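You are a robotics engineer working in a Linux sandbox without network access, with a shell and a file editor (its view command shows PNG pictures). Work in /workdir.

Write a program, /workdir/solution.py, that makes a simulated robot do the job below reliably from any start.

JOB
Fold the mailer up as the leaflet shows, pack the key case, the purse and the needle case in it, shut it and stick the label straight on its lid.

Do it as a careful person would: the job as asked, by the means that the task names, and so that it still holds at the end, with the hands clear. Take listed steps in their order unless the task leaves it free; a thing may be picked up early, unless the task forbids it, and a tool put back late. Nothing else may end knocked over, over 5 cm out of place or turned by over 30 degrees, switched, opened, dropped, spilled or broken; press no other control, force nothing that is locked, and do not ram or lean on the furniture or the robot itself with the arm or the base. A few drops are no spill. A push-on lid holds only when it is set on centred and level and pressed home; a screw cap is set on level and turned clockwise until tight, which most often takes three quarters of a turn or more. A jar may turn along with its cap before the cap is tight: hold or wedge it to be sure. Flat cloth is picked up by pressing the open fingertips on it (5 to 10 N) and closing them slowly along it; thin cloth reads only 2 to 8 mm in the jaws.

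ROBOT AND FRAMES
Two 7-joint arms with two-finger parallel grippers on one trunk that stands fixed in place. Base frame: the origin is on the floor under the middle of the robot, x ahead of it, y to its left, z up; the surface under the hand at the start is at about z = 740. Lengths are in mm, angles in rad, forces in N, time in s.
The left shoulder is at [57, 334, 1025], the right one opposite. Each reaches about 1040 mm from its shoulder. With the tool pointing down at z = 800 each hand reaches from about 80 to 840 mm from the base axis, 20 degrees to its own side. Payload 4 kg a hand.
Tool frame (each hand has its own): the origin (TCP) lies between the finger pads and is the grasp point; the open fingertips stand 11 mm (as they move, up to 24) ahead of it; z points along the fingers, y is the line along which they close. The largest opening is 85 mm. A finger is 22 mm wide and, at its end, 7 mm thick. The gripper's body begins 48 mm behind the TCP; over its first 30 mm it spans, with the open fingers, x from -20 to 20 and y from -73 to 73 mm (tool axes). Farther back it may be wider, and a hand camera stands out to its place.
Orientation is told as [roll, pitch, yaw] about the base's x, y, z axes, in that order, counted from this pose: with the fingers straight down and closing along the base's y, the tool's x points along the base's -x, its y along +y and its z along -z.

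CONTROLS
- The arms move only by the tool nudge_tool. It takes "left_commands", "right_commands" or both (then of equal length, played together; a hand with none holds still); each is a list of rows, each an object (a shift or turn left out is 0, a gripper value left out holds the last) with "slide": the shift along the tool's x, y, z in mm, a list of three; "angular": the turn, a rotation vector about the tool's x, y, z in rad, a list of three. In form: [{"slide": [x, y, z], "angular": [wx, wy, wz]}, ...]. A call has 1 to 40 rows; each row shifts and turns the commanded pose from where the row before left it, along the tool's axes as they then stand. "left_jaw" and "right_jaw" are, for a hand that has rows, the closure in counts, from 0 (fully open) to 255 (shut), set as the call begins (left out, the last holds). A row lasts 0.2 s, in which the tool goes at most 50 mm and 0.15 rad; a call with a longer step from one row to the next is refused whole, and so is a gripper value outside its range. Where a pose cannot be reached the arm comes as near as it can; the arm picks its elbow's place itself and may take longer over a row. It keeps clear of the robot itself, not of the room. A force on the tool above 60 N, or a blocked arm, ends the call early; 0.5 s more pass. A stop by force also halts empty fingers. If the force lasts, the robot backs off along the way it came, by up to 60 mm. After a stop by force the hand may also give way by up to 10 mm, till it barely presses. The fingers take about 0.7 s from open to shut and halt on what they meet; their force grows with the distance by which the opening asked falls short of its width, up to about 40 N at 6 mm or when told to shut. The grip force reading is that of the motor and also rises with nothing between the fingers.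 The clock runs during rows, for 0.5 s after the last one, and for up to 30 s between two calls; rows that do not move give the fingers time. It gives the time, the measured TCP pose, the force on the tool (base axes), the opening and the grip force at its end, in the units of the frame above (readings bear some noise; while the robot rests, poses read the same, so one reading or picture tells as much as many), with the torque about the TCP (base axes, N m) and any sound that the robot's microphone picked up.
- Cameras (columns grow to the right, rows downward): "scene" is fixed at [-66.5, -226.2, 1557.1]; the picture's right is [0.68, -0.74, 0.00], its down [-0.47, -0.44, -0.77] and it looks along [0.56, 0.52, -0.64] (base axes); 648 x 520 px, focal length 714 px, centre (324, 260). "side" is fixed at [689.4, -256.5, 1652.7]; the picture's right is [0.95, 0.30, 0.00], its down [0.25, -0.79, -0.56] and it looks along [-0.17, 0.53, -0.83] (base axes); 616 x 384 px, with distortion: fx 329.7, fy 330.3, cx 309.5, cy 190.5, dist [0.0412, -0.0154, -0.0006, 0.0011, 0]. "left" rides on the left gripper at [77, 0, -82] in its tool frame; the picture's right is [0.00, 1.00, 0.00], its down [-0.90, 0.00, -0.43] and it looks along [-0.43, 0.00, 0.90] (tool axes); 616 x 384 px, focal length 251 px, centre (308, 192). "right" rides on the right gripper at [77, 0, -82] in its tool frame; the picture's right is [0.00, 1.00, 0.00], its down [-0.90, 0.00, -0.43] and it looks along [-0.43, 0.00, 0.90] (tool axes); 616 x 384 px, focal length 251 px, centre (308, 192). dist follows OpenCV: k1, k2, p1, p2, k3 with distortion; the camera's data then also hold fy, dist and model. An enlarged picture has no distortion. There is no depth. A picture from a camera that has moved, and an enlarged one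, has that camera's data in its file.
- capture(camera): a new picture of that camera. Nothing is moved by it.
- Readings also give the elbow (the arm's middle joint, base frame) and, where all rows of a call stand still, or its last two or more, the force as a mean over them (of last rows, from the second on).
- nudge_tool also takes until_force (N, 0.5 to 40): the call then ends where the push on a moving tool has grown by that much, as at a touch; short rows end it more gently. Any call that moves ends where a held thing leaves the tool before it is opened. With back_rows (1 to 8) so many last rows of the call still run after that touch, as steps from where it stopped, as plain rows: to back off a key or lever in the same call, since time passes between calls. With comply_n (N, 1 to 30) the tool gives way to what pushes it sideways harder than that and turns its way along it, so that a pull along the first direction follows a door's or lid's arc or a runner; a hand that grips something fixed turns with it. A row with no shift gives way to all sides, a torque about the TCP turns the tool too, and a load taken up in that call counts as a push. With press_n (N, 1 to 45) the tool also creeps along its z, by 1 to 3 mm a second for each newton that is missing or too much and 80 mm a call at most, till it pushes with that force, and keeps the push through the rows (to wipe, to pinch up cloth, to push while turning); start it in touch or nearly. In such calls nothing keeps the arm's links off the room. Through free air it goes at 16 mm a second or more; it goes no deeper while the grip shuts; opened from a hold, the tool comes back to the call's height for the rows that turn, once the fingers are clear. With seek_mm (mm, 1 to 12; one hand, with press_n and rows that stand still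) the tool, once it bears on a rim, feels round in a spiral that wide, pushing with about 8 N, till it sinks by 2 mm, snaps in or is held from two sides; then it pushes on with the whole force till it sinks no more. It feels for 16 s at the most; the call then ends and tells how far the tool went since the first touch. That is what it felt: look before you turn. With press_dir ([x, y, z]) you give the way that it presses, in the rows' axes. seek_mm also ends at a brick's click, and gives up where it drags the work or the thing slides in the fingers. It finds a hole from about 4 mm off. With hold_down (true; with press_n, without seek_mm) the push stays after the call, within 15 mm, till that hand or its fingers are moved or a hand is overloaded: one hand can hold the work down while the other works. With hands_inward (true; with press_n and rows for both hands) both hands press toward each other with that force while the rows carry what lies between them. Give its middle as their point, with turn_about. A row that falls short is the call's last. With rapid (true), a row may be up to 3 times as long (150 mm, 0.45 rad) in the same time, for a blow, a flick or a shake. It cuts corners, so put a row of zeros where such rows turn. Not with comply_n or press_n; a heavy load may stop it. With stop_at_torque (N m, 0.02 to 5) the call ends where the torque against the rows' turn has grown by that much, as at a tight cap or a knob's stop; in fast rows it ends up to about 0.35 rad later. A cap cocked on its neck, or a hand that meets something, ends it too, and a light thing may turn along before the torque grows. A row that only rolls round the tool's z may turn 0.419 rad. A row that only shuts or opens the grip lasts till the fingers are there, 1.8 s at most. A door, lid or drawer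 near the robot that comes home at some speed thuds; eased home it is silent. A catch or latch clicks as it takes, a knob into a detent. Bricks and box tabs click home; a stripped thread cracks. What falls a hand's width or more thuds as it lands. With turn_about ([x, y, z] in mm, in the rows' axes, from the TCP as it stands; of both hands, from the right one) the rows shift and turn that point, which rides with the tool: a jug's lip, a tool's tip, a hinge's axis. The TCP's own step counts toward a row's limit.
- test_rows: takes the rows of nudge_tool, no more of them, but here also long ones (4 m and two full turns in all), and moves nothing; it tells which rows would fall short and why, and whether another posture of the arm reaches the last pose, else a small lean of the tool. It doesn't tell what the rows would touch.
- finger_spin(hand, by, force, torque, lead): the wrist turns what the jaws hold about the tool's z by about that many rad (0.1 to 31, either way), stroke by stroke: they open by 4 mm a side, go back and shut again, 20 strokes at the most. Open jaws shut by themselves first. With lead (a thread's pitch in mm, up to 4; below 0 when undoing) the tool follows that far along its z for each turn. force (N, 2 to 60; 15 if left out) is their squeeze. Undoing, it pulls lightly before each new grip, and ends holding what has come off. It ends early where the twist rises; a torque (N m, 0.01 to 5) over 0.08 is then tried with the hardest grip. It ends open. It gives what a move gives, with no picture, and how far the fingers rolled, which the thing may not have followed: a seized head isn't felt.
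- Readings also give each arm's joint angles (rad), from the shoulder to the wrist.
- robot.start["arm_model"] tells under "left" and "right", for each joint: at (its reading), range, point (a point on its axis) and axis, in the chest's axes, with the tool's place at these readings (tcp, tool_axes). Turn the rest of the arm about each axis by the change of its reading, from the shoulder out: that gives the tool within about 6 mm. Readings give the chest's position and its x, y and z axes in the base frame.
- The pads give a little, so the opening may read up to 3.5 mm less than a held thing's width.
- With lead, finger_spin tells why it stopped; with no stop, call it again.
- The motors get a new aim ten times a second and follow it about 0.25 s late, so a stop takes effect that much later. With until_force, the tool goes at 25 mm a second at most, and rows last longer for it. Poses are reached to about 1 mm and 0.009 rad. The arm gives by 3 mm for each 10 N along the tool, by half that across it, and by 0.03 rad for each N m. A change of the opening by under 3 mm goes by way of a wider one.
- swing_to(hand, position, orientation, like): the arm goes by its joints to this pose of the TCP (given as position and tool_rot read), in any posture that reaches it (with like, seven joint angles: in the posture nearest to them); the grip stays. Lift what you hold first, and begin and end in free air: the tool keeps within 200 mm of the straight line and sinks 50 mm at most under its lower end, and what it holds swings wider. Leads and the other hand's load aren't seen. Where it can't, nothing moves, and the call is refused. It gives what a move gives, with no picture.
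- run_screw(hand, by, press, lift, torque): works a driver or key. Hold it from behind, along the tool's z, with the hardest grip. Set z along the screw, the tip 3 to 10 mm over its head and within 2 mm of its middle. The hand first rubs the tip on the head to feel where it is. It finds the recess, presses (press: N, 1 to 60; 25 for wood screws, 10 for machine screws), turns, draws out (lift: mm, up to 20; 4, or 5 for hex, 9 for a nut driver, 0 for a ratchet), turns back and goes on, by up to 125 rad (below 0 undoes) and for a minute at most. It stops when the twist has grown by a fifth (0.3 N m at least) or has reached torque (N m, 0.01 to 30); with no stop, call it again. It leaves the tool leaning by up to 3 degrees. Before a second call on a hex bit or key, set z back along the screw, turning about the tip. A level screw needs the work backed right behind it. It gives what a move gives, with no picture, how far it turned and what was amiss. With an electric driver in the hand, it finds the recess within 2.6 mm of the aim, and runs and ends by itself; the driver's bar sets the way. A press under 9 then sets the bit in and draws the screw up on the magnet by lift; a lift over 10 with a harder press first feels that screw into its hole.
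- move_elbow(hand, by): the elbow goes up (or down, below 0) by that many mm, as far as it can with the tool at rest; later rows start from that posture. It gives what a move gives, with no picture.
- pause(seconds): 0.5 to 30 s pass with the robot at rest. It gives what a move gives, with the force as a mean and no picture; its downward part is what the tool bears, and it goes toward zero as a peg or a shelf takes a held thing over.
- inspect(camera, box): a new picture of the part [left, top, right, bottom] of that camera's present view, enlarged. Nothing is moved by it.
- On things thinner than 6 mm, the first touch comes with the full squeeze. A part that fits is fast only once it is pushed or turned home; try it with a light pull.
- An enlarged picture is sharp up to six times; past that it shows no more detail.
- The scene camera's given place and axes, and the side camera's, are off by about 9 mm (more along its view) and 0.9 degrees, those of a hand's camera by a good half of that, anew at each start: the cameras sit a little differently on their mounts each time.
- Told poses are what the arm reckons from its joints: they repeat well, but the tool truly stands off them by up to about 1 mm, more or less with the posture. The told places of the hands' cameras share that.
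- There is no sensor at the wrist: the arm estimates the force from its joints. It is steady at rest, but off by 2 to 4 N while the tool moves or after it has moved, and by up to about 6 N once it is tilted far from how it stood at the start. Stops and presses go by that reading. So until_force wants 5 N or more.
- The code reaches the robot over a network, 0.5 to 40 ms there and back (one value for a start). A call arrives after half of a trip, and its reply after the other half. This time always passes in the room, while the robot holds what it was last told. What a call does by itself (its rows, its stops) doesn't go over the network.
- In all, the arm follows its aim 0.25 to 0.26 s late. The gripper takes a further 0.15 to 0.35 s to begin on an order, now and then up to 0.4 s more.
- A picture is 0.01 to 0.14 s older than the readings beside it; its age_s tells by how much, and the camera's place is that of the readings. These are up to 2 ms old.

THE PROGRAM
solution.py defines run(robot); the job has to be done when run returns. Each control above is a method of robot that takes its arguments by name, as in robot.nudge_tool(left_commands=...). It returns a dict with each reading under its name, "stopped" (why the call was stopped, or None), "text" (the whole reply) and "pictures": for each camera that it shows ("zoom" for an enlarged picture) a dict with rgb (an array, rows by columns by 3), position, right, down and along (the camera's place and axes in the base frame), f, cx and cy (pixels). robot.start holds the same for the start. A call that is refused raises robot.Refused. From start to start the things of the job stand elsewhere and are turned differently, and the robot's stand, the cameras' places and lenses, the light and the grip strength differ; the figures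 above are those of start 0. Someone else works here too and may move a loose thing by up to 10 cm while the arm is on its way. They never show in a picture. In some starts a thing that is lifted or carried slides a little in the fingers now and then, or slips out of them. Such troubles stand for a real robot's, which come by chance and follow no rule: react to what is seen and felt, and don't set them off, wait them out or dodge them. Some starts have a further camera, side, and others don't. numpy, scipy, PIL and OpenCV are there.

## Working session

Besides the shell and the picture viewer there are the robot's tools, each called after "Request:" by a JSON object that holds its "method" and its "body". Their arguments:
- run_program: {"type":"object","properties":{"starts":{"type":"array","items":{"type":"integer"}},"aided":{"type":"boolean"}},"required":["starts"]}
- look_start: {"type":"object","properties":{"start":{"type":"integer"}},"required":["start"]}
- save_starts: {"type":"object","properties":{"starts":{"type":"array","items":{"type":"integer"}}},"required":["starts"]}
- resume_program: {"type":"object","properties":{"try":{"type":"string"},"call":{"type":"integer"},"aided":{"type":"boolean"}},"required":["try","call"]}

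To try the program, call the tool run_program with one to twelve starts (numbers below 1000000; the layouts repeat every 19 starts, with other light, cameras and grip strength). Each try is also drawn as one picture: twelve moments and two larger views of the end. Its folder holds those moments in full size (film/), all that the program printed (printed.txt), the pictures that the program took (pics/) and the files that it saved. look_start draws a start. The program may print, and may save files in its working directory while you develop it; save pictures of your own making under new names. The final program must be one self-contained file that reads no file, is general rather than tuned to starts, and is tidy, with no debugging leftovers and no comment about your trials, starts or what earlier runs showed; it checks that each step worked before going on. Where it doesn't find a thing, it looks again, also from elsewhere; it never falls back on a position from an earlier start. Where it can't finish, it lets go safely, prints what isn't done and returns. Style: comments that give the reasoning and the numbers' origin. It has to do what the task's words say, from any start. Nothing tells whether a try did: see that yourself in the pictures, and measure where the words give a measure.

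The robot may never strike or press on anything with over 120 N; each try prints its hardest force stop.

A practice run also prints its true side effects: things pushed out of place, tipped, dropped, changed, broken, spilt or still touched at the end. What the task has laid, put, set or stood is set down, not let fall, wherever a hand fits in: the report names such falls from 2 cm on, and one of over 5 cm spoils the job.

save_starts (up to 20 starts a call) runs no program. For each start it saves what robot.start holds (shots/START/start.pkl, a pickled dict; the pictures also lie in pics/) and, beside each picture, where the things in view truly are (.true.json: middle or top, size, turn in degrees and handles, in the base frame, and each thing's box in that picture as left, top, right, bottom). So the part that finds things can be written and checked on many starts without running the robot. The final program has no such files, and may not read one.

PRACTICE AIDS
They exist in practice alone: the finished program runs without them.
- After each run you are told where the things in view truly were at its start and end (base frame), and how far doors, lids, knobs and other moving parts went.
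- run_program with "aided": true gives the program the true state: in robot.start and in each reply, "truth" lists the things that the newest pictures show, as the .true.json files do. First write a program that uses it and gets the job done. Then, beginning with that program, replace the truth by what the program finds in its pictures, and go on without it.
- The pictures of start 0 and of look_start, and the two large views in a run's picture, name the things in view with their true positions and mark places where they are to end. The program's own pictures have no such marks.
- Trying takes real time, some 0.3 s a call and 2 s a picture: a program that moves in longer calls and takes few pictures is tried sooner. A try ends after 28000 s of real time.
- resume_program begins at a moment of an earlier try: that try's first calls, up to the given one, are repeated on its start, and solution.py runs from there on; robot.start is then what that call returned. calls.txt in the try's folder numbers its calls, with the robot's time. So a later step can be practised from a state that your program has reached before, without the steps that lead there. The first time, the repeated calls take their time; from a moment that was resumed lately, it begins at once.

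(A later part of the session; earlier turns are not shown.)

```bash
            if fit_label(self.label, [self.view('left')], loose=3) < 0.5 or np.hypot(*(self.label.centre - was)[:2]) > 8:
                continue
            arms.go({'right': [backed(at(PITCH), 35)]})
            arms.go({'right': [at(PITCH)]}, speed=40, wait=2)
            arms.go({'right': [at(PITCH)]}, jaws={'right': 0}, wait=5, loaded=True)
            # Bent up by 60 degrees, a corner peels at 5 N, well under the 15 N that shift the feeder.
            arms.go({'right': [at(roll) for roll in np.linspace(PITCH, 60, 5)]}, speed=20, spin_rate=25, loaded=True)
            arms.go({'right': [at(60, -5, 9)]}, speed=8, loaded=True)
            arms.go({'right': [at(55, -30, 70)]}, speed=60)
            if fit_label(Place(*self.label.centre[:2], self.label.yaw, self.label.centre[2]), [self.view('left')], loose=1) < 0.5:
                return askew

    def stick(self, askew):
        m, arms = self.mailer, self.arms
        # The leaflet has the label a little right of the middle, clear of the print on the lid.
        spot = Place(*m.point((20, 0, 0))[:2], m.yaw, TABLE + 72)

        def lay(roll, slope, up=0):
            return spot.out(label_pose(roll, askew) + vec(0, 61 * (1 - cosd(slope)), 61 * sind(slope) + up, 0, 0, 0))

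        def tap(u, v, up):
            return spot.out((u, v, up, 0, 0, 90))
        self.go('left', [(-120, 60, 230, 0, 0, 90)], 85)
        arms.go({'right': [lay(15, 28, 70), lay(0, 28, 15)]}, speed=150)
        self.view('left')
        arms.go({'right': [lay(*leg) for leg in ((0, 28), (0, 22), (8, 16), (16, 10), (24, 5), (30, 0))]},
                speed=15, spin_rate=15, loaded=True, wait=1)
        arms.go({'left': [tap(0, 28, 90), tap(0, 28, 4)]}, jaws={'left': 0})
        arms.press('left', 8, hold_down=True)
        arms.go({'right': [lay(36, 0, 2)]}, jaws={'right': 6}, wait=3, loaded=True)
        arms.go({'right': [backed(lay(36, 0, 2), 25)]}, speed=25)
        arms.go({'right': [backed(lay(36, 0, 2), 120) + vec(0, -150, 60, 0, 0, 0)]})
        arms.go({'left': [tap(0, 28, 20)]})
        for u, v in ((0, 0), (-31, 31), (31, 31), (31, 0), (-31, 0), (0, -31), (-31, -31), (31, -31)):
            arms.go({'left': [tap(u, v, 12), tap(u, v, 1)]}, speed=100)
            arms.press('left', 10, wait=5)
            arms.go({'left': [tap(u, v, 12)]}, speed=100)
        self.go('left', [(-10, -50, 200, 0, -15, 90)], 85)
        view = self.view('left')
        fit_mailer(m, [view], {'place': 2})
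        spot.centre[2] = TABLE + 71
        if fit_label(spot, [view], slack=1) < 0.6 or abs(wrap(spot.yaw - m.yaw)) > 5:
            raise Failed('the label does not lie straight on the lid')

    def label_lid(self):
        self.stick(self.peel())

    # ------------------------------------------------------------ the whole

    def steps(self):
        return [('find the things', self.survey), ('make room', self.make_room),
                ('fold the front wall', self.front_wall), ('fold the back wall', self.back_wall),
                ('fold the ears', self.ears), ('fold and lock the side walls', self.side_walls),
                ('pack the three things', self.pack_all), ('turn the wings in', self.wings),
                ('shut the lid', self.shut), ('stick the label on', self.label_lid)]

    def withdraw(self):
        """Sets down what is carried, opens both hands and lifts them clear."""
        arms = self.arms
        if self.carried:
            self.set_down(np.r_[arms.aim['left'][:2], TABLE, arms.aim['left'][3:]])
        for hand in HANDS:
            here = arms.aim[hand] = arms.pose(hand)
            arms.move({hand: [here]}, jaws={hand: max(arms.width(hand), 24)}, wait=3)
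            arms.move({hand: [backed(here, 40), raised(backed(here, 40), max(0, TABLE + 200 - here[2]))]}, speed=80)


def run(robot):
    job = Job(robot)
    steps = job.steps()
    for number, (_, step) in enumerate(steps):
        try:
            step()
        except (Failed, robot.Refused) as reason:
            print(f'Stopped: {reason}. Not done: ' + '; '.join(name for name, _ in steps[number:]) + '.')
            job.withdraw()
            return
    print('The mailer is folded, packed, shut and labelled.')
E
cat > src/d_plan.py <<'E'


# ---------------------------------------------------------------------------- planning

SHOULDER = {'left': vec(57, 334), 'right': vec(57, -334)}
LEFT_AT_EASE = (-0.3, 0.8, 0, 1.1, 0, 1.25, 0.3)      # joint angles with the wrist unflipped
PITCH = 20.0
E
cat > dev/sweep.py <<'E'
"Runs the folding steps on the kinematic robot with nominal angles; records hand sweeps and reach."
import sys,glob,io,contextlib,pickle; sys.path[:0]=['/workdir/dev']
exec(''.join(open(f).read() for f in sorted(glob.glob('/workdir/src/*.py'))))
import kin
np.set_printoptions(precision=1,suppress=True,linewidth=200)
class Rob(kin.Fake):
    def __init__(s,ik=True):
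        super().__init__(12); s.log=[]; s.bad=[]; s.tag=''; s.ik=ik; s.margin={}
    def reply(s):
        r=super().reply(); r['text']='heard: click'
        for h in s.H: r[h+'_grip_width']=max(s.w[h],2.7)
        return r
    def nudge_tool(s,**k):
        hs=[h for h in s.H if h+'_commands' in k]
        for h in hs:
            if h+'_jaw' in k: s.w[h]=max(0,85.3-.336*k[h+'_jaw'])
        for i in range(len(k[hs[0]+'_commands'])):
            for h in hs:
                r=k[h+'_commands'][i]; p,R=s.cmd[h]; sl=np.array(r.get('slide',[0,0,0.])); an=np.array(r.get('angular',[0,0,0.]),float)
                assert np.linalg.norm(sl)<=50 and (np.linalg.norm(an)<=.15 or np.linalg.norm(an[:2])<1e-4 and abs(an[2])<.419),(s.tag,sl,an)
                if not(sl.any() or an.any()): continue
                p=p+R@sl; R=R@kin.rv(an); s.cmd[h]=p,R
                if s.ik:
                    a=s.arm[h]; a.q,e,g=a.ik(p,R)
                    if e>1.5 or g>.015: s.bad.append((s.tag,h,e,g,[j+1 for j in range(7) if min(a.q[j]-a.lim[j,0],a.lim[j,1]-a.q[j])<1e-3],p))
            s.log.append((s.tag,{h:(*s.cmd[h],s.w[h]) for h in s.H})); s.t+=.2
        s.t+=.5; return s.reply()
    def swing_to(s,hand,position,orientation,like):
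        R=Rotation.from_euler('xyz',orientation).as_matrix()@kin.R0; s.cmd[hand]=np.array(position),R; a=s.arm[hand]; a.q=a.ik(np.array(position),R,np.array(like))[0]; return s.reply()
NOM={'front':(14,87),'flap':(14,67),'back':(60,82),'lid':(36,90)}
class Dry(Job):
    def view(s,h): return None
    def look(s,*a,**k): pass
    def measure(s,hand,name,low,high,**k):
        s.mailer.angles[name]=a=(14 if high==40 else 87 if 'ear' in name or name=='front' else 40 if 'outer' in name else 67 if name=='flap' else (60 if low==0 else 82) if name=='back' else 36 if high<80 else 90); return a
    def pick(s,name):
        s.arms.go({'left':[s.mailer.out((-330,0,130,0,-25,90)),s.mailer.out((-330,0,32,0,-25,90))]},jaws={'left':ITEMS[name][1]}); s.carried=name
    def label_lid(s):
        s.arms.go({'right':[s.mailer.out(label_pose(30,0)+vec(200,-60,180,0,0,0))]}); s.stick(0)
fit_mailer=lambda *a,**k:None
fit_label=lambda *a,**k:1
def dry(x,y,yaw=-90,ik=True):
    r=Rob(ik); j=Dry(r); j.mailer=Mailer(x,y,yaw)
    j.arms.go({h:[vec(*p)] for h,p in SURVEY[1].items()}); j.arms.go({'right':[vec(450,-60,1050,0,0,0)],'left':[vec(x+90,y,1010,-25,0,0)]}); r.log=[]
    for name,f in j.steps()[2:]: r.tag=f.__name__; f()
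    return r
if __name__=='__main__':
    for a in sys.argv[1:]:
        r=dry(*eval(a)); B={}
        for tag,h,e,g,J,p in r.bad:
            if e+g*100>B.get((tag,h),(0,))[0]: B[tag,h]=(e+g*100,'%s %s %.0fmm %.2f J%s at%s'%(tag,h[0],e,g,J,p.astype(int)))
        print(a,'t%.0f'%r.t,' | '.join(v[1] for v in B.values()),flush=True)
E
time python dev/sweep.py 460,265 430,200 430,350 465,380
```

```text
460,265 t532 side_walls l 3mm 0.01 J[4, 7] at[453 363 781] | pack_all l 71mm 0.36 J[5, 7] at[447 560 894] | wings l 131mm 0.42 J[6, 7] at[526 474 978]
430,200 t533 ears r 168mm 0.54 J[6, 7] at[422  34 918] | side_walls l 17mm 0.05 J[4, 5] at[423 294 780] | pack_all l 69mm 0.32 J[5, 7] at[419 530 891] | wings l 98mm 0.30 J[6, 7] at[496 409 978] | shut l 175mm 0.84 J[6, 7] at[573 215 843]
430,350 t533 front_wall l 3mm 0.01 J[4] at[279 375 766] | side_walls r 91mm 0.39 J[7] at[430 136 813] | side_walls l 10mm 0.03 J[4, 7] at[423 448 781] | pack_all l 4mm 0.01 J[4, 7] at[425 350 763] | wings l 164mm 0.46 J[6, 7] at[420 594 933] | wings r 8mm 0.02 J[4] at[496 220 968]
465,380 t533 wings r 29mm 0.10 J[4] at[531 250 968] | label_lid r 15mm 0.05 J[4] at[547 391 836]
real	0m10.337s
user	0m10.336s
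sys	0m0.112s
```

```bash
cd /workdir && ls -la . src dev tmp | head -150 && wc -l src/*.py
```

```text
.:
total 84
drwxr-xr-x  9 agent agent  4096 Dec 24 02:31 .
drwxr-xr-x 22 root  root   4096 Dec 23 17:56 ..
drwxr-xr-x  2 agent agent  4096 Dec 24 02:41 dev
drwxr-xr-x  2 agent agent  4096 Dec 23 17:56 pics
drwxr-xr-x 89 agent agent  4096 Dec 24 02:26 runs
drwxr-xr-x 21 agent agent  4096 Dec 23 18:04 shots
-rw-r--r--  1 agent agent 37014 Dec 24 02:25 solution.py
drwxr-xr-x  2 agent agent  4096 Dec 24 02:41 src
drwxr-xr-x  3 agent agent  4096 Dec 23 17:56 start0
drwxr-xr-x  2 agent agent  4096 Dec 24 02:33 tmp

dev:
total 100
drwxr-xr-x 2 agent agent  4096 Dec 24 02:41 .
drwxr-xr-x 9 agent agent  4096 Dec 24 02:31 ..
-rw-r--r-- 1 agent agent  3130 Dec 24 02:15 aid.py
-rw-r--r-- 1 agent agent  3742 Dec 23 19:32 chk.py
-rw-r--r-- 1 agent agent 11556 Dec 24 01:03 core.py
-rw-r--r-- 1 agent agent   328 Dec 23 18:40 dry.py
-rw-r--r-- 1 agent agent  5235 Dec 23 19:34 kin.py
-rw-r--r-- 1 agent agent  1715 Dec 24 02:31 lib.py
-rw-r--r-- 1 agent agent  4974 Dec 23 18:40 lib0.py
-rwxr-xr-x 1 agent agent    81 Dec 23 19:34 mk.sh
-rw-r--r-- 1 agent agent  1710 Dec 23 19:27 model.py
-rw-r--r-- 1 agent agent   452 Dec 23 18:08 mont.py
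-rw-r--r-- 1 agent agent  1147 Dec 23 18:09 ortho.py
-rw-r--r-- 1 agent agent  1626 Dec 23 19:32 paths.py
-rw-r--r-- 1 agent agent 20440 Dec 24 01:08 steps.py
-rw-r--r-- 1 agent agent  3158 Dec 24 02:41 sweep.py
-rw-r--r-- 1 agent agent  1180 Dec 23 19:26 tops.py

src:
total 92
drwxr-xr-x 2 agent agent  4096 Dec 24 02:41 .
drwxr-xr-x 9 agent agent  4096 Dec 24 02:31 ..
-rw-r--r-- 1 agent agent  8712 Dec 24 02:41 a_motion.py
-rw-r--r-- 1 agent agent  7450 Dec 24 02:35 b_model.py
-rw-r--r-- 1 agent agent 17046 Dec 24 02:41 c_vision.py
-rw-r--r-- 1 agent agent   256 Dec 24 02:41 d_plan.py
-rw-r--r-- 1 agent agent  5054 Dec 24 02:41 e_poses.py
-rw-r--r-- 1 agent agent 31916 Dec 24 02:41 f_job.py

tmp:
total 23240
drwxr-xr-x 2 agent agent    4096 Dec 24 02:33 .
drwxr-xr-x 9 agent agent    4096 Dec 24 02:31 ..
-rw-r--r-- 1 agent agent    3462 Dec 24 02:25 A_left.json
-rw-r--r-- 1 agent agent  281208 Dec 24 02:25 A_left.png
-rw-r--r-- 1 agent agent    3479 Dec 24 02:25 A_right.json
-rw-r--r-- 1 agent agent  336412 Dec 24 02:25 A_right.png
-rw-r--r-- 1 agent agent    3474 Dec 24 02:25 B_left.json
-rw-r--r-- 1 agent agent  281208 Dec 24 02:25 B_left.png
-rw-r--r-- 1 agent agent    3477 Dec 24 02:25 B_right.json
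-rw-r--r-- 1 agent agent  336412 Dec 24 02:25 B_right.png
-rw-r--r-- 1 agent agent    3477 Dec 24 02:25 C_left.json
-rw-r--r-- 1 agent agent  281208 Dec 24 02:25 C_left.png
-rw-r--r-- 1 agent agent    3480 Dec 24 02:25 C_right.json
-rw-r--r-- 1 agent agent  336412 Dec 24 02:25 C_right.png
-rw-r--r-- 1 agent agent    3479 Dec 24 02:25 D_left.json
-rw-r--r-- 1 agent agent  281208 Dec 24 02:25 D_left.png
-rw-r--r-- 1 agent agent    3478 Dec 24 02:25 D_right.json
-rw-r--r-- 1 agent agent  336412 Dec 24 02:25 D_right.png
-rw-r--r-- 1 agent agent    3472 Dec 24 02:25 E_left.json
-rw-r--r-- 1 agent agent  281208 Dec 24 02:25 E_left.png
-rw-r--r-- 1 agent agent    3477 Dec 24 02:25 E_right.json
-rw-r--r-- 1 agent agent  336412 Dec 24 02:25 E_right.png
-rw-r--r-- 1 agent agent    3479 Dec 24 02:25 F_left.json
-rw-r--r-- 1 agent agent  281208 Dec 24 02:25 F_left.png
-rw-r--r-- 1 agent agent    3474 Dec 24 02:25 F_right.json
-rw-r--r-- 1 agent agent  336412 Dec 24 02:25 F_right.png
-rw-r--r-- 1 agent agent    3475 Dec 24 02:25 G_left.json
-rw-r--r-- 1 agent agent  281208 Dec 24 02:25 G_left.png
-rw-r--r-- 1 agent agent    3468 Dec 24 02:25 I0_left.json
-rw-r--r-- 1 agent agent  281208 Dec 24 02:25 I0_left.png
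-rw-r--r-- 1 agent agent    3471 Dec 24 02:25 I1_left.json
-rw-r--r-- 1 agent agent  281208 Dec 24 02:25 I1_left.png
-rw-r--r-- 1 agent agent    3471 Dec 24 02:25 I2_left.json
-rw-r--r-- 1 agent agent  281208 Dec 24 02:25 I2_left.png
-rw-r--r-- 1 agent agent    3474 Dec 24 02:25 L_right.json
-rw-r--r-- 1 agent agent  336412 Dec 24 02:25 L_right.png
-rw-r--r-- 1 agent agent    3474 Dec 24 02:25 M_right.json
-rw-r--r-- 1 agent agent  336412 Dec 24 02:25 M_right.png
-rw-r--r-- 1 agent agent 1227985 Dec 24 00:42 a.png
-rw-r--r-- 1 agent agent 1383110 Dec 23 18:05 b.png
-rw-r--r-- 1 agent agent    2256 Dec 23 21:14 c1.py
-rw-r--r-- 1 agent agent    1088 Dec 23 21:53 c2.py
-rw-r--r-- 1 agent agent    1118 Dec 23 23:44 c3.py
-rw-r--r-- 1 agent agent    1412 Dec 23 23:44 c4.py
-rw-r--r-- 1 agent agent     987 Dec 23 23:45 c5.py
-rw-r--r-- 1 agent agent     576 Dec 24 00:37 c6.py
-rw-r--r-- 1 agent agent     944 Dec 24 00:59 c7.py
-rw-r--r-- 1 agent agent    1657 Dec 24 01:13 c8.py
-rw-r--r-- 1 agent agent    1888 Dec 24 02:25 col1.py
-rw-r--r-- 1 agent agent     510 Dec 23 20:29 d1.py
-rw-r--r-- 1 agent agent     897 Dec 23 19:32 d2.py
-rw-r--r-- 1 agent agent    2812 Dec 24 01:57 lab.py
-rw-r--r-- 1 agent agent    1966 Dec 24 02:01 lab2.py
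-rw-r--r-- 1 agent agent    3720 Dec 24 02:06 lab3.py
-rw-r--r-- 1 agent agent    2047 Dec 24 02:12 lab4.py
-rw-r--r-- 1 agent agent    2858 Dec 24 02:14 lab5.py
-rw-r--r-- 1 agent agent 3490797 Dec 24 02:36 m.png
-rw-r--r-- 1 agent agent 2280195 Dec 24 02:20 m2.png
-rw-r--r-- 1 agent agent   86934 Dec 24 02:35 map0.pkl
-rw-r--r-- 1 agent agent   86934 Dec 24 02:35 map10.pkl
-rw-r--r-- 1 agent agent   86934 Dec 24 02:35 map13.pkl
-rw-r--r-- 1 agent agent   86934 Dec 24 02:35 map15.pkl
-rw-r--r-- 1 agent agent   86934 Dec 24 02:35 map17.pkl
-rw-r--r-- 1 agent agent   86934 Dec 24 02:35 map2.pkl
-rw-r--r-- 1 agent agent   86934 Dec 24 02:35 map4.pkl
-rw-r--r-- 1 agent agent   86934 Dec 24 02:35 map7.pkl
-rw-r--r-- 1 agent agent   86934 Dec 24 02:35 map8.pkl
-rw-r--r-- 1 agent agent   86934 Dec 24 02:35 map9.pkl
-rw-r--r-- 1 agent agent     680 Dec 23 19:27 o.py
-rw-r--r-- 1 agent agent 4493999 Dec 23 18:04 scenes0.png
-rw-r--r-- 1 agent agent 4296417 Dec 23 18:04 scenes1.png
-rw-r--r-- 1 agent agent    1398 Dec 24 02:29 st1.py
-rw-r--r-- 1 agent agent     768 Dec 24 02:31 t1.py
-rw-r--r-- 1 agent agent    1549 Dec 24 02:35 t2.py
-rw-r--r-- 1 agent agent    1414 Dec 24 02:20 top.py
  214 src/a_motion.py
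  161 src/b_model.py
  337 src/c_vision.py
    7 src/d_plan.py
  108 src/e_poses.py
  597 src/f_job.py
 1424 total
```

```bash
cd /workdir && cat src/a_motion.py src/b_model.py
```

```text
import re

import cv2
import numpy as np
from scipy.spatial.transform import Rotation

HANDS = ('left', 'right')
TIP = 24.0            # the shut fingertips stand this far ahead of the TCP
CARD = 3.0            # thickness of the board; its creases lie at half of that


class Failed(Exception):
    """A step that could not be done."""


def attempts(failure, count=3):
    """Counts the tries of a step; a loop over them that is never left early fails."""
    yield from range(count)
    raise Failed(failure)


def sind(a):
    return np.sin(np.radians(a))


def cosd(a):
    return np.cos(np.radians(a))


def vec(*a):
    return np.array(a, float)


def unit(v):
    return np.asarray(v, float) / np.linalg.norm(v)


def dot(a, b):
    return (a * b).sum(-1)


def wrap(a, period=360.0):
    return (a + period / 2) % period - period / 2


def turn(rotvec):
    return cv2.Rodrigues(np.asarray(rotvec, float))[0]


def turn_z(a):
    return turn([0, 0, np.radians(a)])


# A pose is six numbers: where the shut fingertips are (x, y, z), how many degrees the hand
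# leans from upright toward x and toward y, and the bearing of the tool's x (the camera's side).
# Poses are blended number by number, so the wrist always turns the way that is meant.

def axes_of(pose):
    return turn(np.radians([-pose[4], pose[3], 0])) @ turn_z(pose[5]) @ np.diag([1., -1, -1])


def tcp_of(pose):
    return pose[:3] - TIP * axes_of(pose)[:, 2]


def pose_from(tcp, axes, near_spin):
    up = -axes[:, 2]
    lean = up[:2] / max(np.hypot(*up[:2]), 1e-9) * np.degrees(np.arccos(np.clip(up[2], -1, 1)))
    x = turn(np.radians([lean[1], -lean[0], 0])) @ axes[:, 0]
    spin = near_spin + wrap(np.degrees(np.arctan2(x[1], x[0])) - near_spin)
    return np.r_[tcp + TIP * axes[:, 2], lean, spin]


def shortening(opening):
    """How much farther back the fingertips stand than when shut: 13 mm when wide open."""
    return 13 * (opening / 85) ** 2.2


def raised(pose, dz):
    return pose + vec(0, 0, dz, 0, 0, 0)


def swung(pose, pivot, degrees):
    """The pose turned about a point by a rotation vector."""
    rotation = turn(np.radians(degrees))
    return pose_from(pivot + rotation @ (tcp_of(pose) - pivot), rotation @ axes_of(pose), pose[5])


# Corners of the shut fingers' end, from the tip, in tool axes: the pads and their backing.
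TIP_CORNERS = np.array([[sx * x, sy * y, z] for x, y, z in ((11, 6.3, 0), (7, 12.5, -6.5))
                        for sx in (-1, 1) for sy in (-1, 1)])


def touching(point, normal, hold, pads_only=False):
    """The pose in which the fingers' foremost corner along `normal` lies at `point`.

    `hold` is (lean, lean, spin). Across the normal, level, the fingers stay centred on the point.
    """
    corners = (TIP_CORNERS[:4] if pads_only else TIP_CORNERS) @ axes_of(np.r_[0, 0, 0, hold]).T
    depth = corners @ unit(normal)
    weight = np.exp((depth - depth.max()) / 0.5)
    offset = weight @ corners / weight.sum()
    offset += unit(normal) * (depth.max() - offset @ unit(normal))
    across = np.cross(normal, [0, 0, 1])
    if np.linalg.norm(across) > 1e-3:
        offset -= unit(across) * (offset @ unit(across))
    else:
        offset[:2] = 0
    return np.r_[point - offset, hold]


class Arms:
    """Both arms: turns lists of poses into the rows of nudge_tool."""

    def __init__(self, robot):
        self.robot = robot
        self.reading = robot.start
        self.heard = []
        self.aim = {hand: self.pose(hand, 90.0) for hand in HANDS}

    def note(self, reply):
        if 'left_position' in reply:
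            self.reading = reply
        self.heard += re.findall(r'[^\n]*(?:click|thud|crack|sound)[^\n]*', reply['text'])
        return reply

    def pose(self, hand, near_spin=None):
        axes = Rotation.from_euler('xyz', self.reading[hand + '_tool_rot']).as_matrix() @ np.diag([-1., 1, -1])
        return pose_from(np.array(self.reading[hand + '_position'], float), axes,
                         self.aim[hand][5] if near_spin is None else near_spin)

    def force(self, hand):
        return np.array(self.reading[hand + '_contact_force'], float)

    def width(self, hand):
        return self.reading[hand + '_grip_width']

    def rows(self, paths, speed, spin_rate):
        """Rows for hands that pass their n-th poses together, and the pose that each row heads for."""
        at = {hand: self.aim[hand] for hand in paths}
        rows, legs = {hand: [] for hand in paths}, []
        for leg in range(max(map(len, paths.values()))):
            goal = {hand: path[min(leg, len(path) - 1)] for hand, path in paths.items()}
            seconds = 0.0
            for hand in paths:
                change = np.abs(goal[hand] - at[hand])
                # A row turns 0.15 rad at most (43 degrees a second), a pure roll 0.419 rad.
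                rate = spin_rate or (115.0 if change[:5].max() < 1e-6 else 42.0)
                seconds = max(seconds, np.linalg.norm(tcp_of(goal[hand]) - tcp_of(at[hand])) / speed,
                              (np.hypot(*change[3:5]) + change[5]) / rate)
            count = max(1, int(np.ceil(seconds / 0.2 - 1e-6)))     # a row lasts 0.2 s
            for hand in paths:
                steps = np.linspace(at[hand], goal[hand], count + 1)
                for a, b in zip(steps, steps[1:]):
                    axes = axes_of(a)
                    rows[hand].append({'slide': (axes.T @ (tcp_of(b) - tcp_of(a))).tolist(),
                                       'angular': Rotation.from_matrix(axes.T @ axes_of(b)).as_rotvec().tolist()})
            at, legs = goal, legs + [leg] * count
        return rows, legs

    def move(self, paths, speed=200.0, spin_rate=None, jaws=None, wait=0, loaded=False, **options):
        """Moves hands along {hand: [poses]}; jaws is {hand: opening in mm}.

        The arm is soft, so under load (`loaded`) the aim, not the reading, is where the next
        move starts from. Returns why the move was stopped, or None.
        """
        paths = {hand: [np.asarray(p, float) for p in path] for hand, path in paths.items()}
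        for hand, opening in (jaws or {}).items():
            options[hand + '_jaw'] = int(np.clip(round((85.3 - opening) / 0.336), 0, 255)) if opening else 255
        while True:
            rows, legs = self.rows(paths, speed, spin_rate)
            for hand in rows:
                rows[hand] += [{'slide': [0, 0, 0]}] * wait
            for first in range(0, len(legs) + wait, 40):
                reply = self.note(self.robot.nudge_tool(
                    **{hand + '_commands': r[first:first + 40] for hand, r in rows.items()}, **options))
                stopped = reply['stopped'] or ('out of reach' if 'short by' in reply['text'] else None)
                if stopped:
                    break
            for hand, path in paths.items():
                self.aim[hand] = path[-1]
                now = self.pose(hand)
                adrift = np.linalg.norm(now[:3] - path[-1][:3]) > 1.5 or np.abs(now[3:] - path[-1][3:]).max() > 0.8
                if stopped or 'press_n' in options or (adrift and not loaded):
                    self.aim[hand] = now
            if not (stopped and 'left the tool' in stopped):
                return stopped
            # Card that merely lay against both fingers counts as held; carry on from that row.
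            row = re.search(r'row (\d+)', stopped)
            leg = legs[min(first + int(row[1]) - 1, len(legs) - 1)] if row else legs[-1]
            paths = {hand: path[min(leg, len(path) - 1):] for hand, path in paths.items()}

    def go(self, paths, **options):
        """A move that has to get through."""
        stopped = self.move(paths, **options)
        if stopped:
            raise Failed('a move was stopped: ' + stopped[:90])

    def wait(self, seconds):
        self.note(self.robot.pause(seconds=seconds))

    def swing(self, hand, pose, like):
        """Goes to a pose by the joints, ending in the posture nearest to `like`."""
        angles = Rotation.from_matrix(axes_of(pose) @ np.diag([-1., 1, -1])).as_euler('xyz')
        reply = self.note(self.robot.swing_to(hand=hand, position=tcp_of(pose).tolist(),
                                              orientation=angles.tolist(), like=list(like)))
        self.aim[hand] = self.pose(hand, pose[5])
        if reply['stopped']:
            raise Failed('a move was stopped: ' + reply['stopped'][:90])

    def press(self, hand, newtons, direction=(0, 0, -1), path=None, wait=3, **options):
        way = axes_of(self.aim[hand]).T @ unit(direction)
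        return self.move({hand: path or [self.aim[hand]]}, wait=wait, press_n=newtons,
                         press_dir=way.tolist(), **options)


# ---------------------------------------------------------------------------- the things

def rectangle(u0, u1, v0, v1):
    return [(u0, v0), (u1, v0), (u1, v1), (u0, v1)]


TABLE = 740.0
# Length, width and height of the things to pack, the longest first.
ITEMS = {'key case': (95, 48, 17), 'purse': (76, 52, 18), 'needle case': (70, 40, 16)}
# The label lies on top of its feeder and juts out by 23 mm. Outlines are from the label's middle.
LABEL, LABEL_HEIGHT = rectangle(-46, 46, -46, 46), 75.0
FEEDER, FEEDER_ROOM = rectangle(-60, 60, -23, 96), rectangle(-80, 80, -60, 116)


def item_outline(name, margin=0):
    u, v = vec(*ITEMS[name][:2]) / 2 + margin
    return rectangle(-u, u, -v, v)


def both_sides(points):
    return points + [(-u, v) for u, v in points[::-1]]


# The blank, measured flat: u to the right and v toward the lid, from the middle of the bottom.
# Each panel: the panel it hangs on, a point of its crease, the way it points, its outline.
PANELS = {
    'bottom': (None, None, None, both_sides([(98.2, -61.4), (98.2, 61.4)])),
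    'front': ('bottom', (0, -61.4), (0, -1), both_sides(
        [(0.1, -119.5), (7.8, -122.7), (11, -130.5), (95, -130.5), (95, -61.4)])),
    'back': ('bottom', (0, 61.4), (0, 1), both_sides([(95, 61.4), (95, 130.2)])),
    'lid': ('back', (0, 130.2), (0, 1), both_sides([(87, 130.2), (87, 249.6)])),
    'flap': ('lid', (0, 249.6), (0, 1), both_sides(
        [(82.5, 249.6), (82.5, 289), (79.5, 300), (71.5, 308.5), (60, 311.5)])),
}
EAR = [(95, 65), (148.5, 65), (152.5, 69), (152.5, 113.5), (127.5, 127), (95, 128.3)]
SIDE_PANELS = {
    'outer': ('bottom', 98.2, [(98.2, -63.5), (167.3, -63.5), (167.3, 63.5), (98.2, 63.5)]),
    'top': ('outer', 167.3, [(167.3, -59.5), (174.1, -59.5), (174.1, 59.5), (167.3, 59.5)]),
    'inner': ('top', 174.1, [(174.1, -59.5), (242, -56.5), (242, -44), (245, -44), (245, -22), (242, -22),
                             (242, 22), (245, 22), (245, 44), (242, 44), (242, 56.5), (174.1, 59.5)]),
    'front ear': ('front', 95, [(u, -v) for u, v in EAR[::-1]]),
    'back ear': ('back', 95, EAR),
    'wing': ('lid', 87, [(87, 132), (103, 136), (125, 151), (140, 167), (149, 184), (149, 224), (87, 246)]),
}
SIDE = {'left': -1, 'right': 1}
OTHER = {'left': 'right', 'right': 'left'}
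END = {'front': -1, 'back': 1}
PANELS.update({
    f'{side} {name}': (parent if parent in PANELS else f'{side} {parent}', (s * crease, 0), (s, 0),
                       [(s * u, v) for u, v in outline][::s])
    for side, s in SIDE.items() for name, (parent, crease, outline) in SIDE_PANELS.items()})
BLANK = [panel[3] for panel in PANELS.values()]


def panel_frames(angles):
    """For each panel, the turn and shift that take its flat outline to its folded place."""
    frames = {'bottom': (np.eye(3), vec(0, 0, CARD / 2))}
    for name, (parent, point, way, _) in PANELS.items():
        if parent:
            fold = turn(np.radians(angles.get(name, 0.0)) * vec(way[1], -way[0], 0))
            axes, shift = frames[parent]
            point = vec(*point, 0)
            frames[name] = axes @ fold, shift + axes @ (point - fold @ point)
    return frames


def along_outline(outline, spacing):
    """Points along an anticlockwise outline, and the outward direction at each."""
    corners = np.array([(u, v, 0) for u, v in outline], float)
    points, outward = [], []
    for a, b in zip(corners, np.roll(corners, -1, 0)):
        count = int(round(np.linalg.norm(b - a) / spacing))
        points += [a + (b - a) * (i + 0.5) / count for i in range(count)]
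        outward += [np.cross(unit(b - a), [0, 0, 1])] * count
    return np.array(points), np.array(outward)


def flat_map():
    """The number of the panel at each mm of the flat blank, -1 beside it; the middle is at 320, 320."""
    numbers = np.full((640, 640), -1, np.int16)
    for k, outline in enumerate(BLANK):
        cv2.fillPoly(numbers, [np.int32((np.array(outline) + 320) * 16)], k, shift=4)
    return numbers


FLAT_MAP = flat_map()
RIMS = [along_outline(outline, 6) for outline in BLANK]
RIM_PANEL = np.concatenate([np.full(len(points), k) for k, (points, _) in enumerate(RIMS)])
RIM_POINTS, RIM_OUTWARD = (np.vstack(part) for part in zip(*RIMS))


class Place:
    """A level frame: a point and a turn about the upright, in degrees."""

    def __init__(self, x, y, yaw, z=TABLE):
        self.centre, self.yaw = vec(x, y, z), float(yaw)

    def way(self, direction):
        return np.asarray(direction, float) @ turn_z(self.yaw).T

    def point(self, points):
        return self.centre + self.way(points)

    def local(self, points):
        return (points - self.centre) @ turn_z(self.yaw)

    def out(self, pose):
        """A pose in this frame, given in the robot's."""
        pose = np.asarray(pose, float)
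        return np.r_[self.point(pose[:3]), self.way([*pose[3:5], 0])[:2], pose[5] + self.yaw]

    def into(self, pose):
        return np.r_[self.local(pose[:3]), (vec(*pose[3:5], 0) @ turn_z(self.yaw))[:2], pose[5] - self.yaw]


class Mailer(Place):
    """Where the mailer is believed to lie and how far each crease is folded, in degrees."""

    def __init__(self, x, y, yaw):
        super().__init__(x, y, yaw)
        self.angles = {name: 0.0 for name in PANELS if name != 'bottom'}

    def frames(self):
        axes, shifts = (np.array(part) for part in zip(*panel_frames(self.angles).values()))
        return turn_z(self.yaw) @ axes, self.point(shifts)

    def rim(self):
        """Points along the panels' edges and creases, in the robot's frame."""
        axes, shifts = self.frames()
        return np.einsum('nij,nj->ni', axes[RIM_PANEL], RIM_POINTS) + shifts[RIM_PANEL]

    def first_met(self, eye, points):
        """The number of the first panel on the sight line through each point, -1 for none."""
        nearest, met = np.full(len(points), np.inf), np.full(len(points), -1)
        for k, (axes, shift) in enumerate(zip(*self.frames())):
            start, rays = (eye - shift) @ axes, (points - eye) @ axes
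            reach = -start[2] / np.where(rays[:, 2] == 0, 1e-9, rays[:, 2])
            u, v = np.clip(start[:2] + reach[:, None] * rays[:, :2] + 320.5, 0, 639).astype(int).T
            hit = (reach > 0) & (reach < nearest) & (FLAT_MAP[v, u] == k)
            nearest[hit], met[hit] = reach[hit], k
        return met

    def seen_edges(self, eye):
        """The rim points that show as edges from `eye`.

        Gives their numbers, the shift from the middle of the board to its outline, the
        direction across each edge, and whether more card lies behind it.
        """
        axes, points = self.frames()[0], self.rim()
        normal, outward = axes[RIM_PANEL, :, 2], np.einsum('nij,nj->ni', axes[RIM_PANEL], RIM_OUTWARD)
        across = np.cross(points - eye, np.cross(normal, outward))
        size = np.linalg.norm(across, axis=1)
        across *= (np.where(dot(across, outward) < 0, -1, 1) / size)[:, None]
        distance = np.linalg.norm(points - eye, axis=1)
        behind = self.first_met(eye, points + across * (2.5 + 0.01 * distance)[:, None])
        alike = (behind >= 0) & (np.abs(dot(axes[behind, :, 2], normal)) > cosd(20))
        shown = (self.first_met(eye, points - 2 * outward) == RIM_PANEL) & ~alike & (size > 0.4 * distance)
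        shift = normal * (np.sign(dot(normal, across)) * CARD / 2)[:, None]
        return np.flatnonzero(shown), shift[shown], across[shown], behind[shown] >= 0
```

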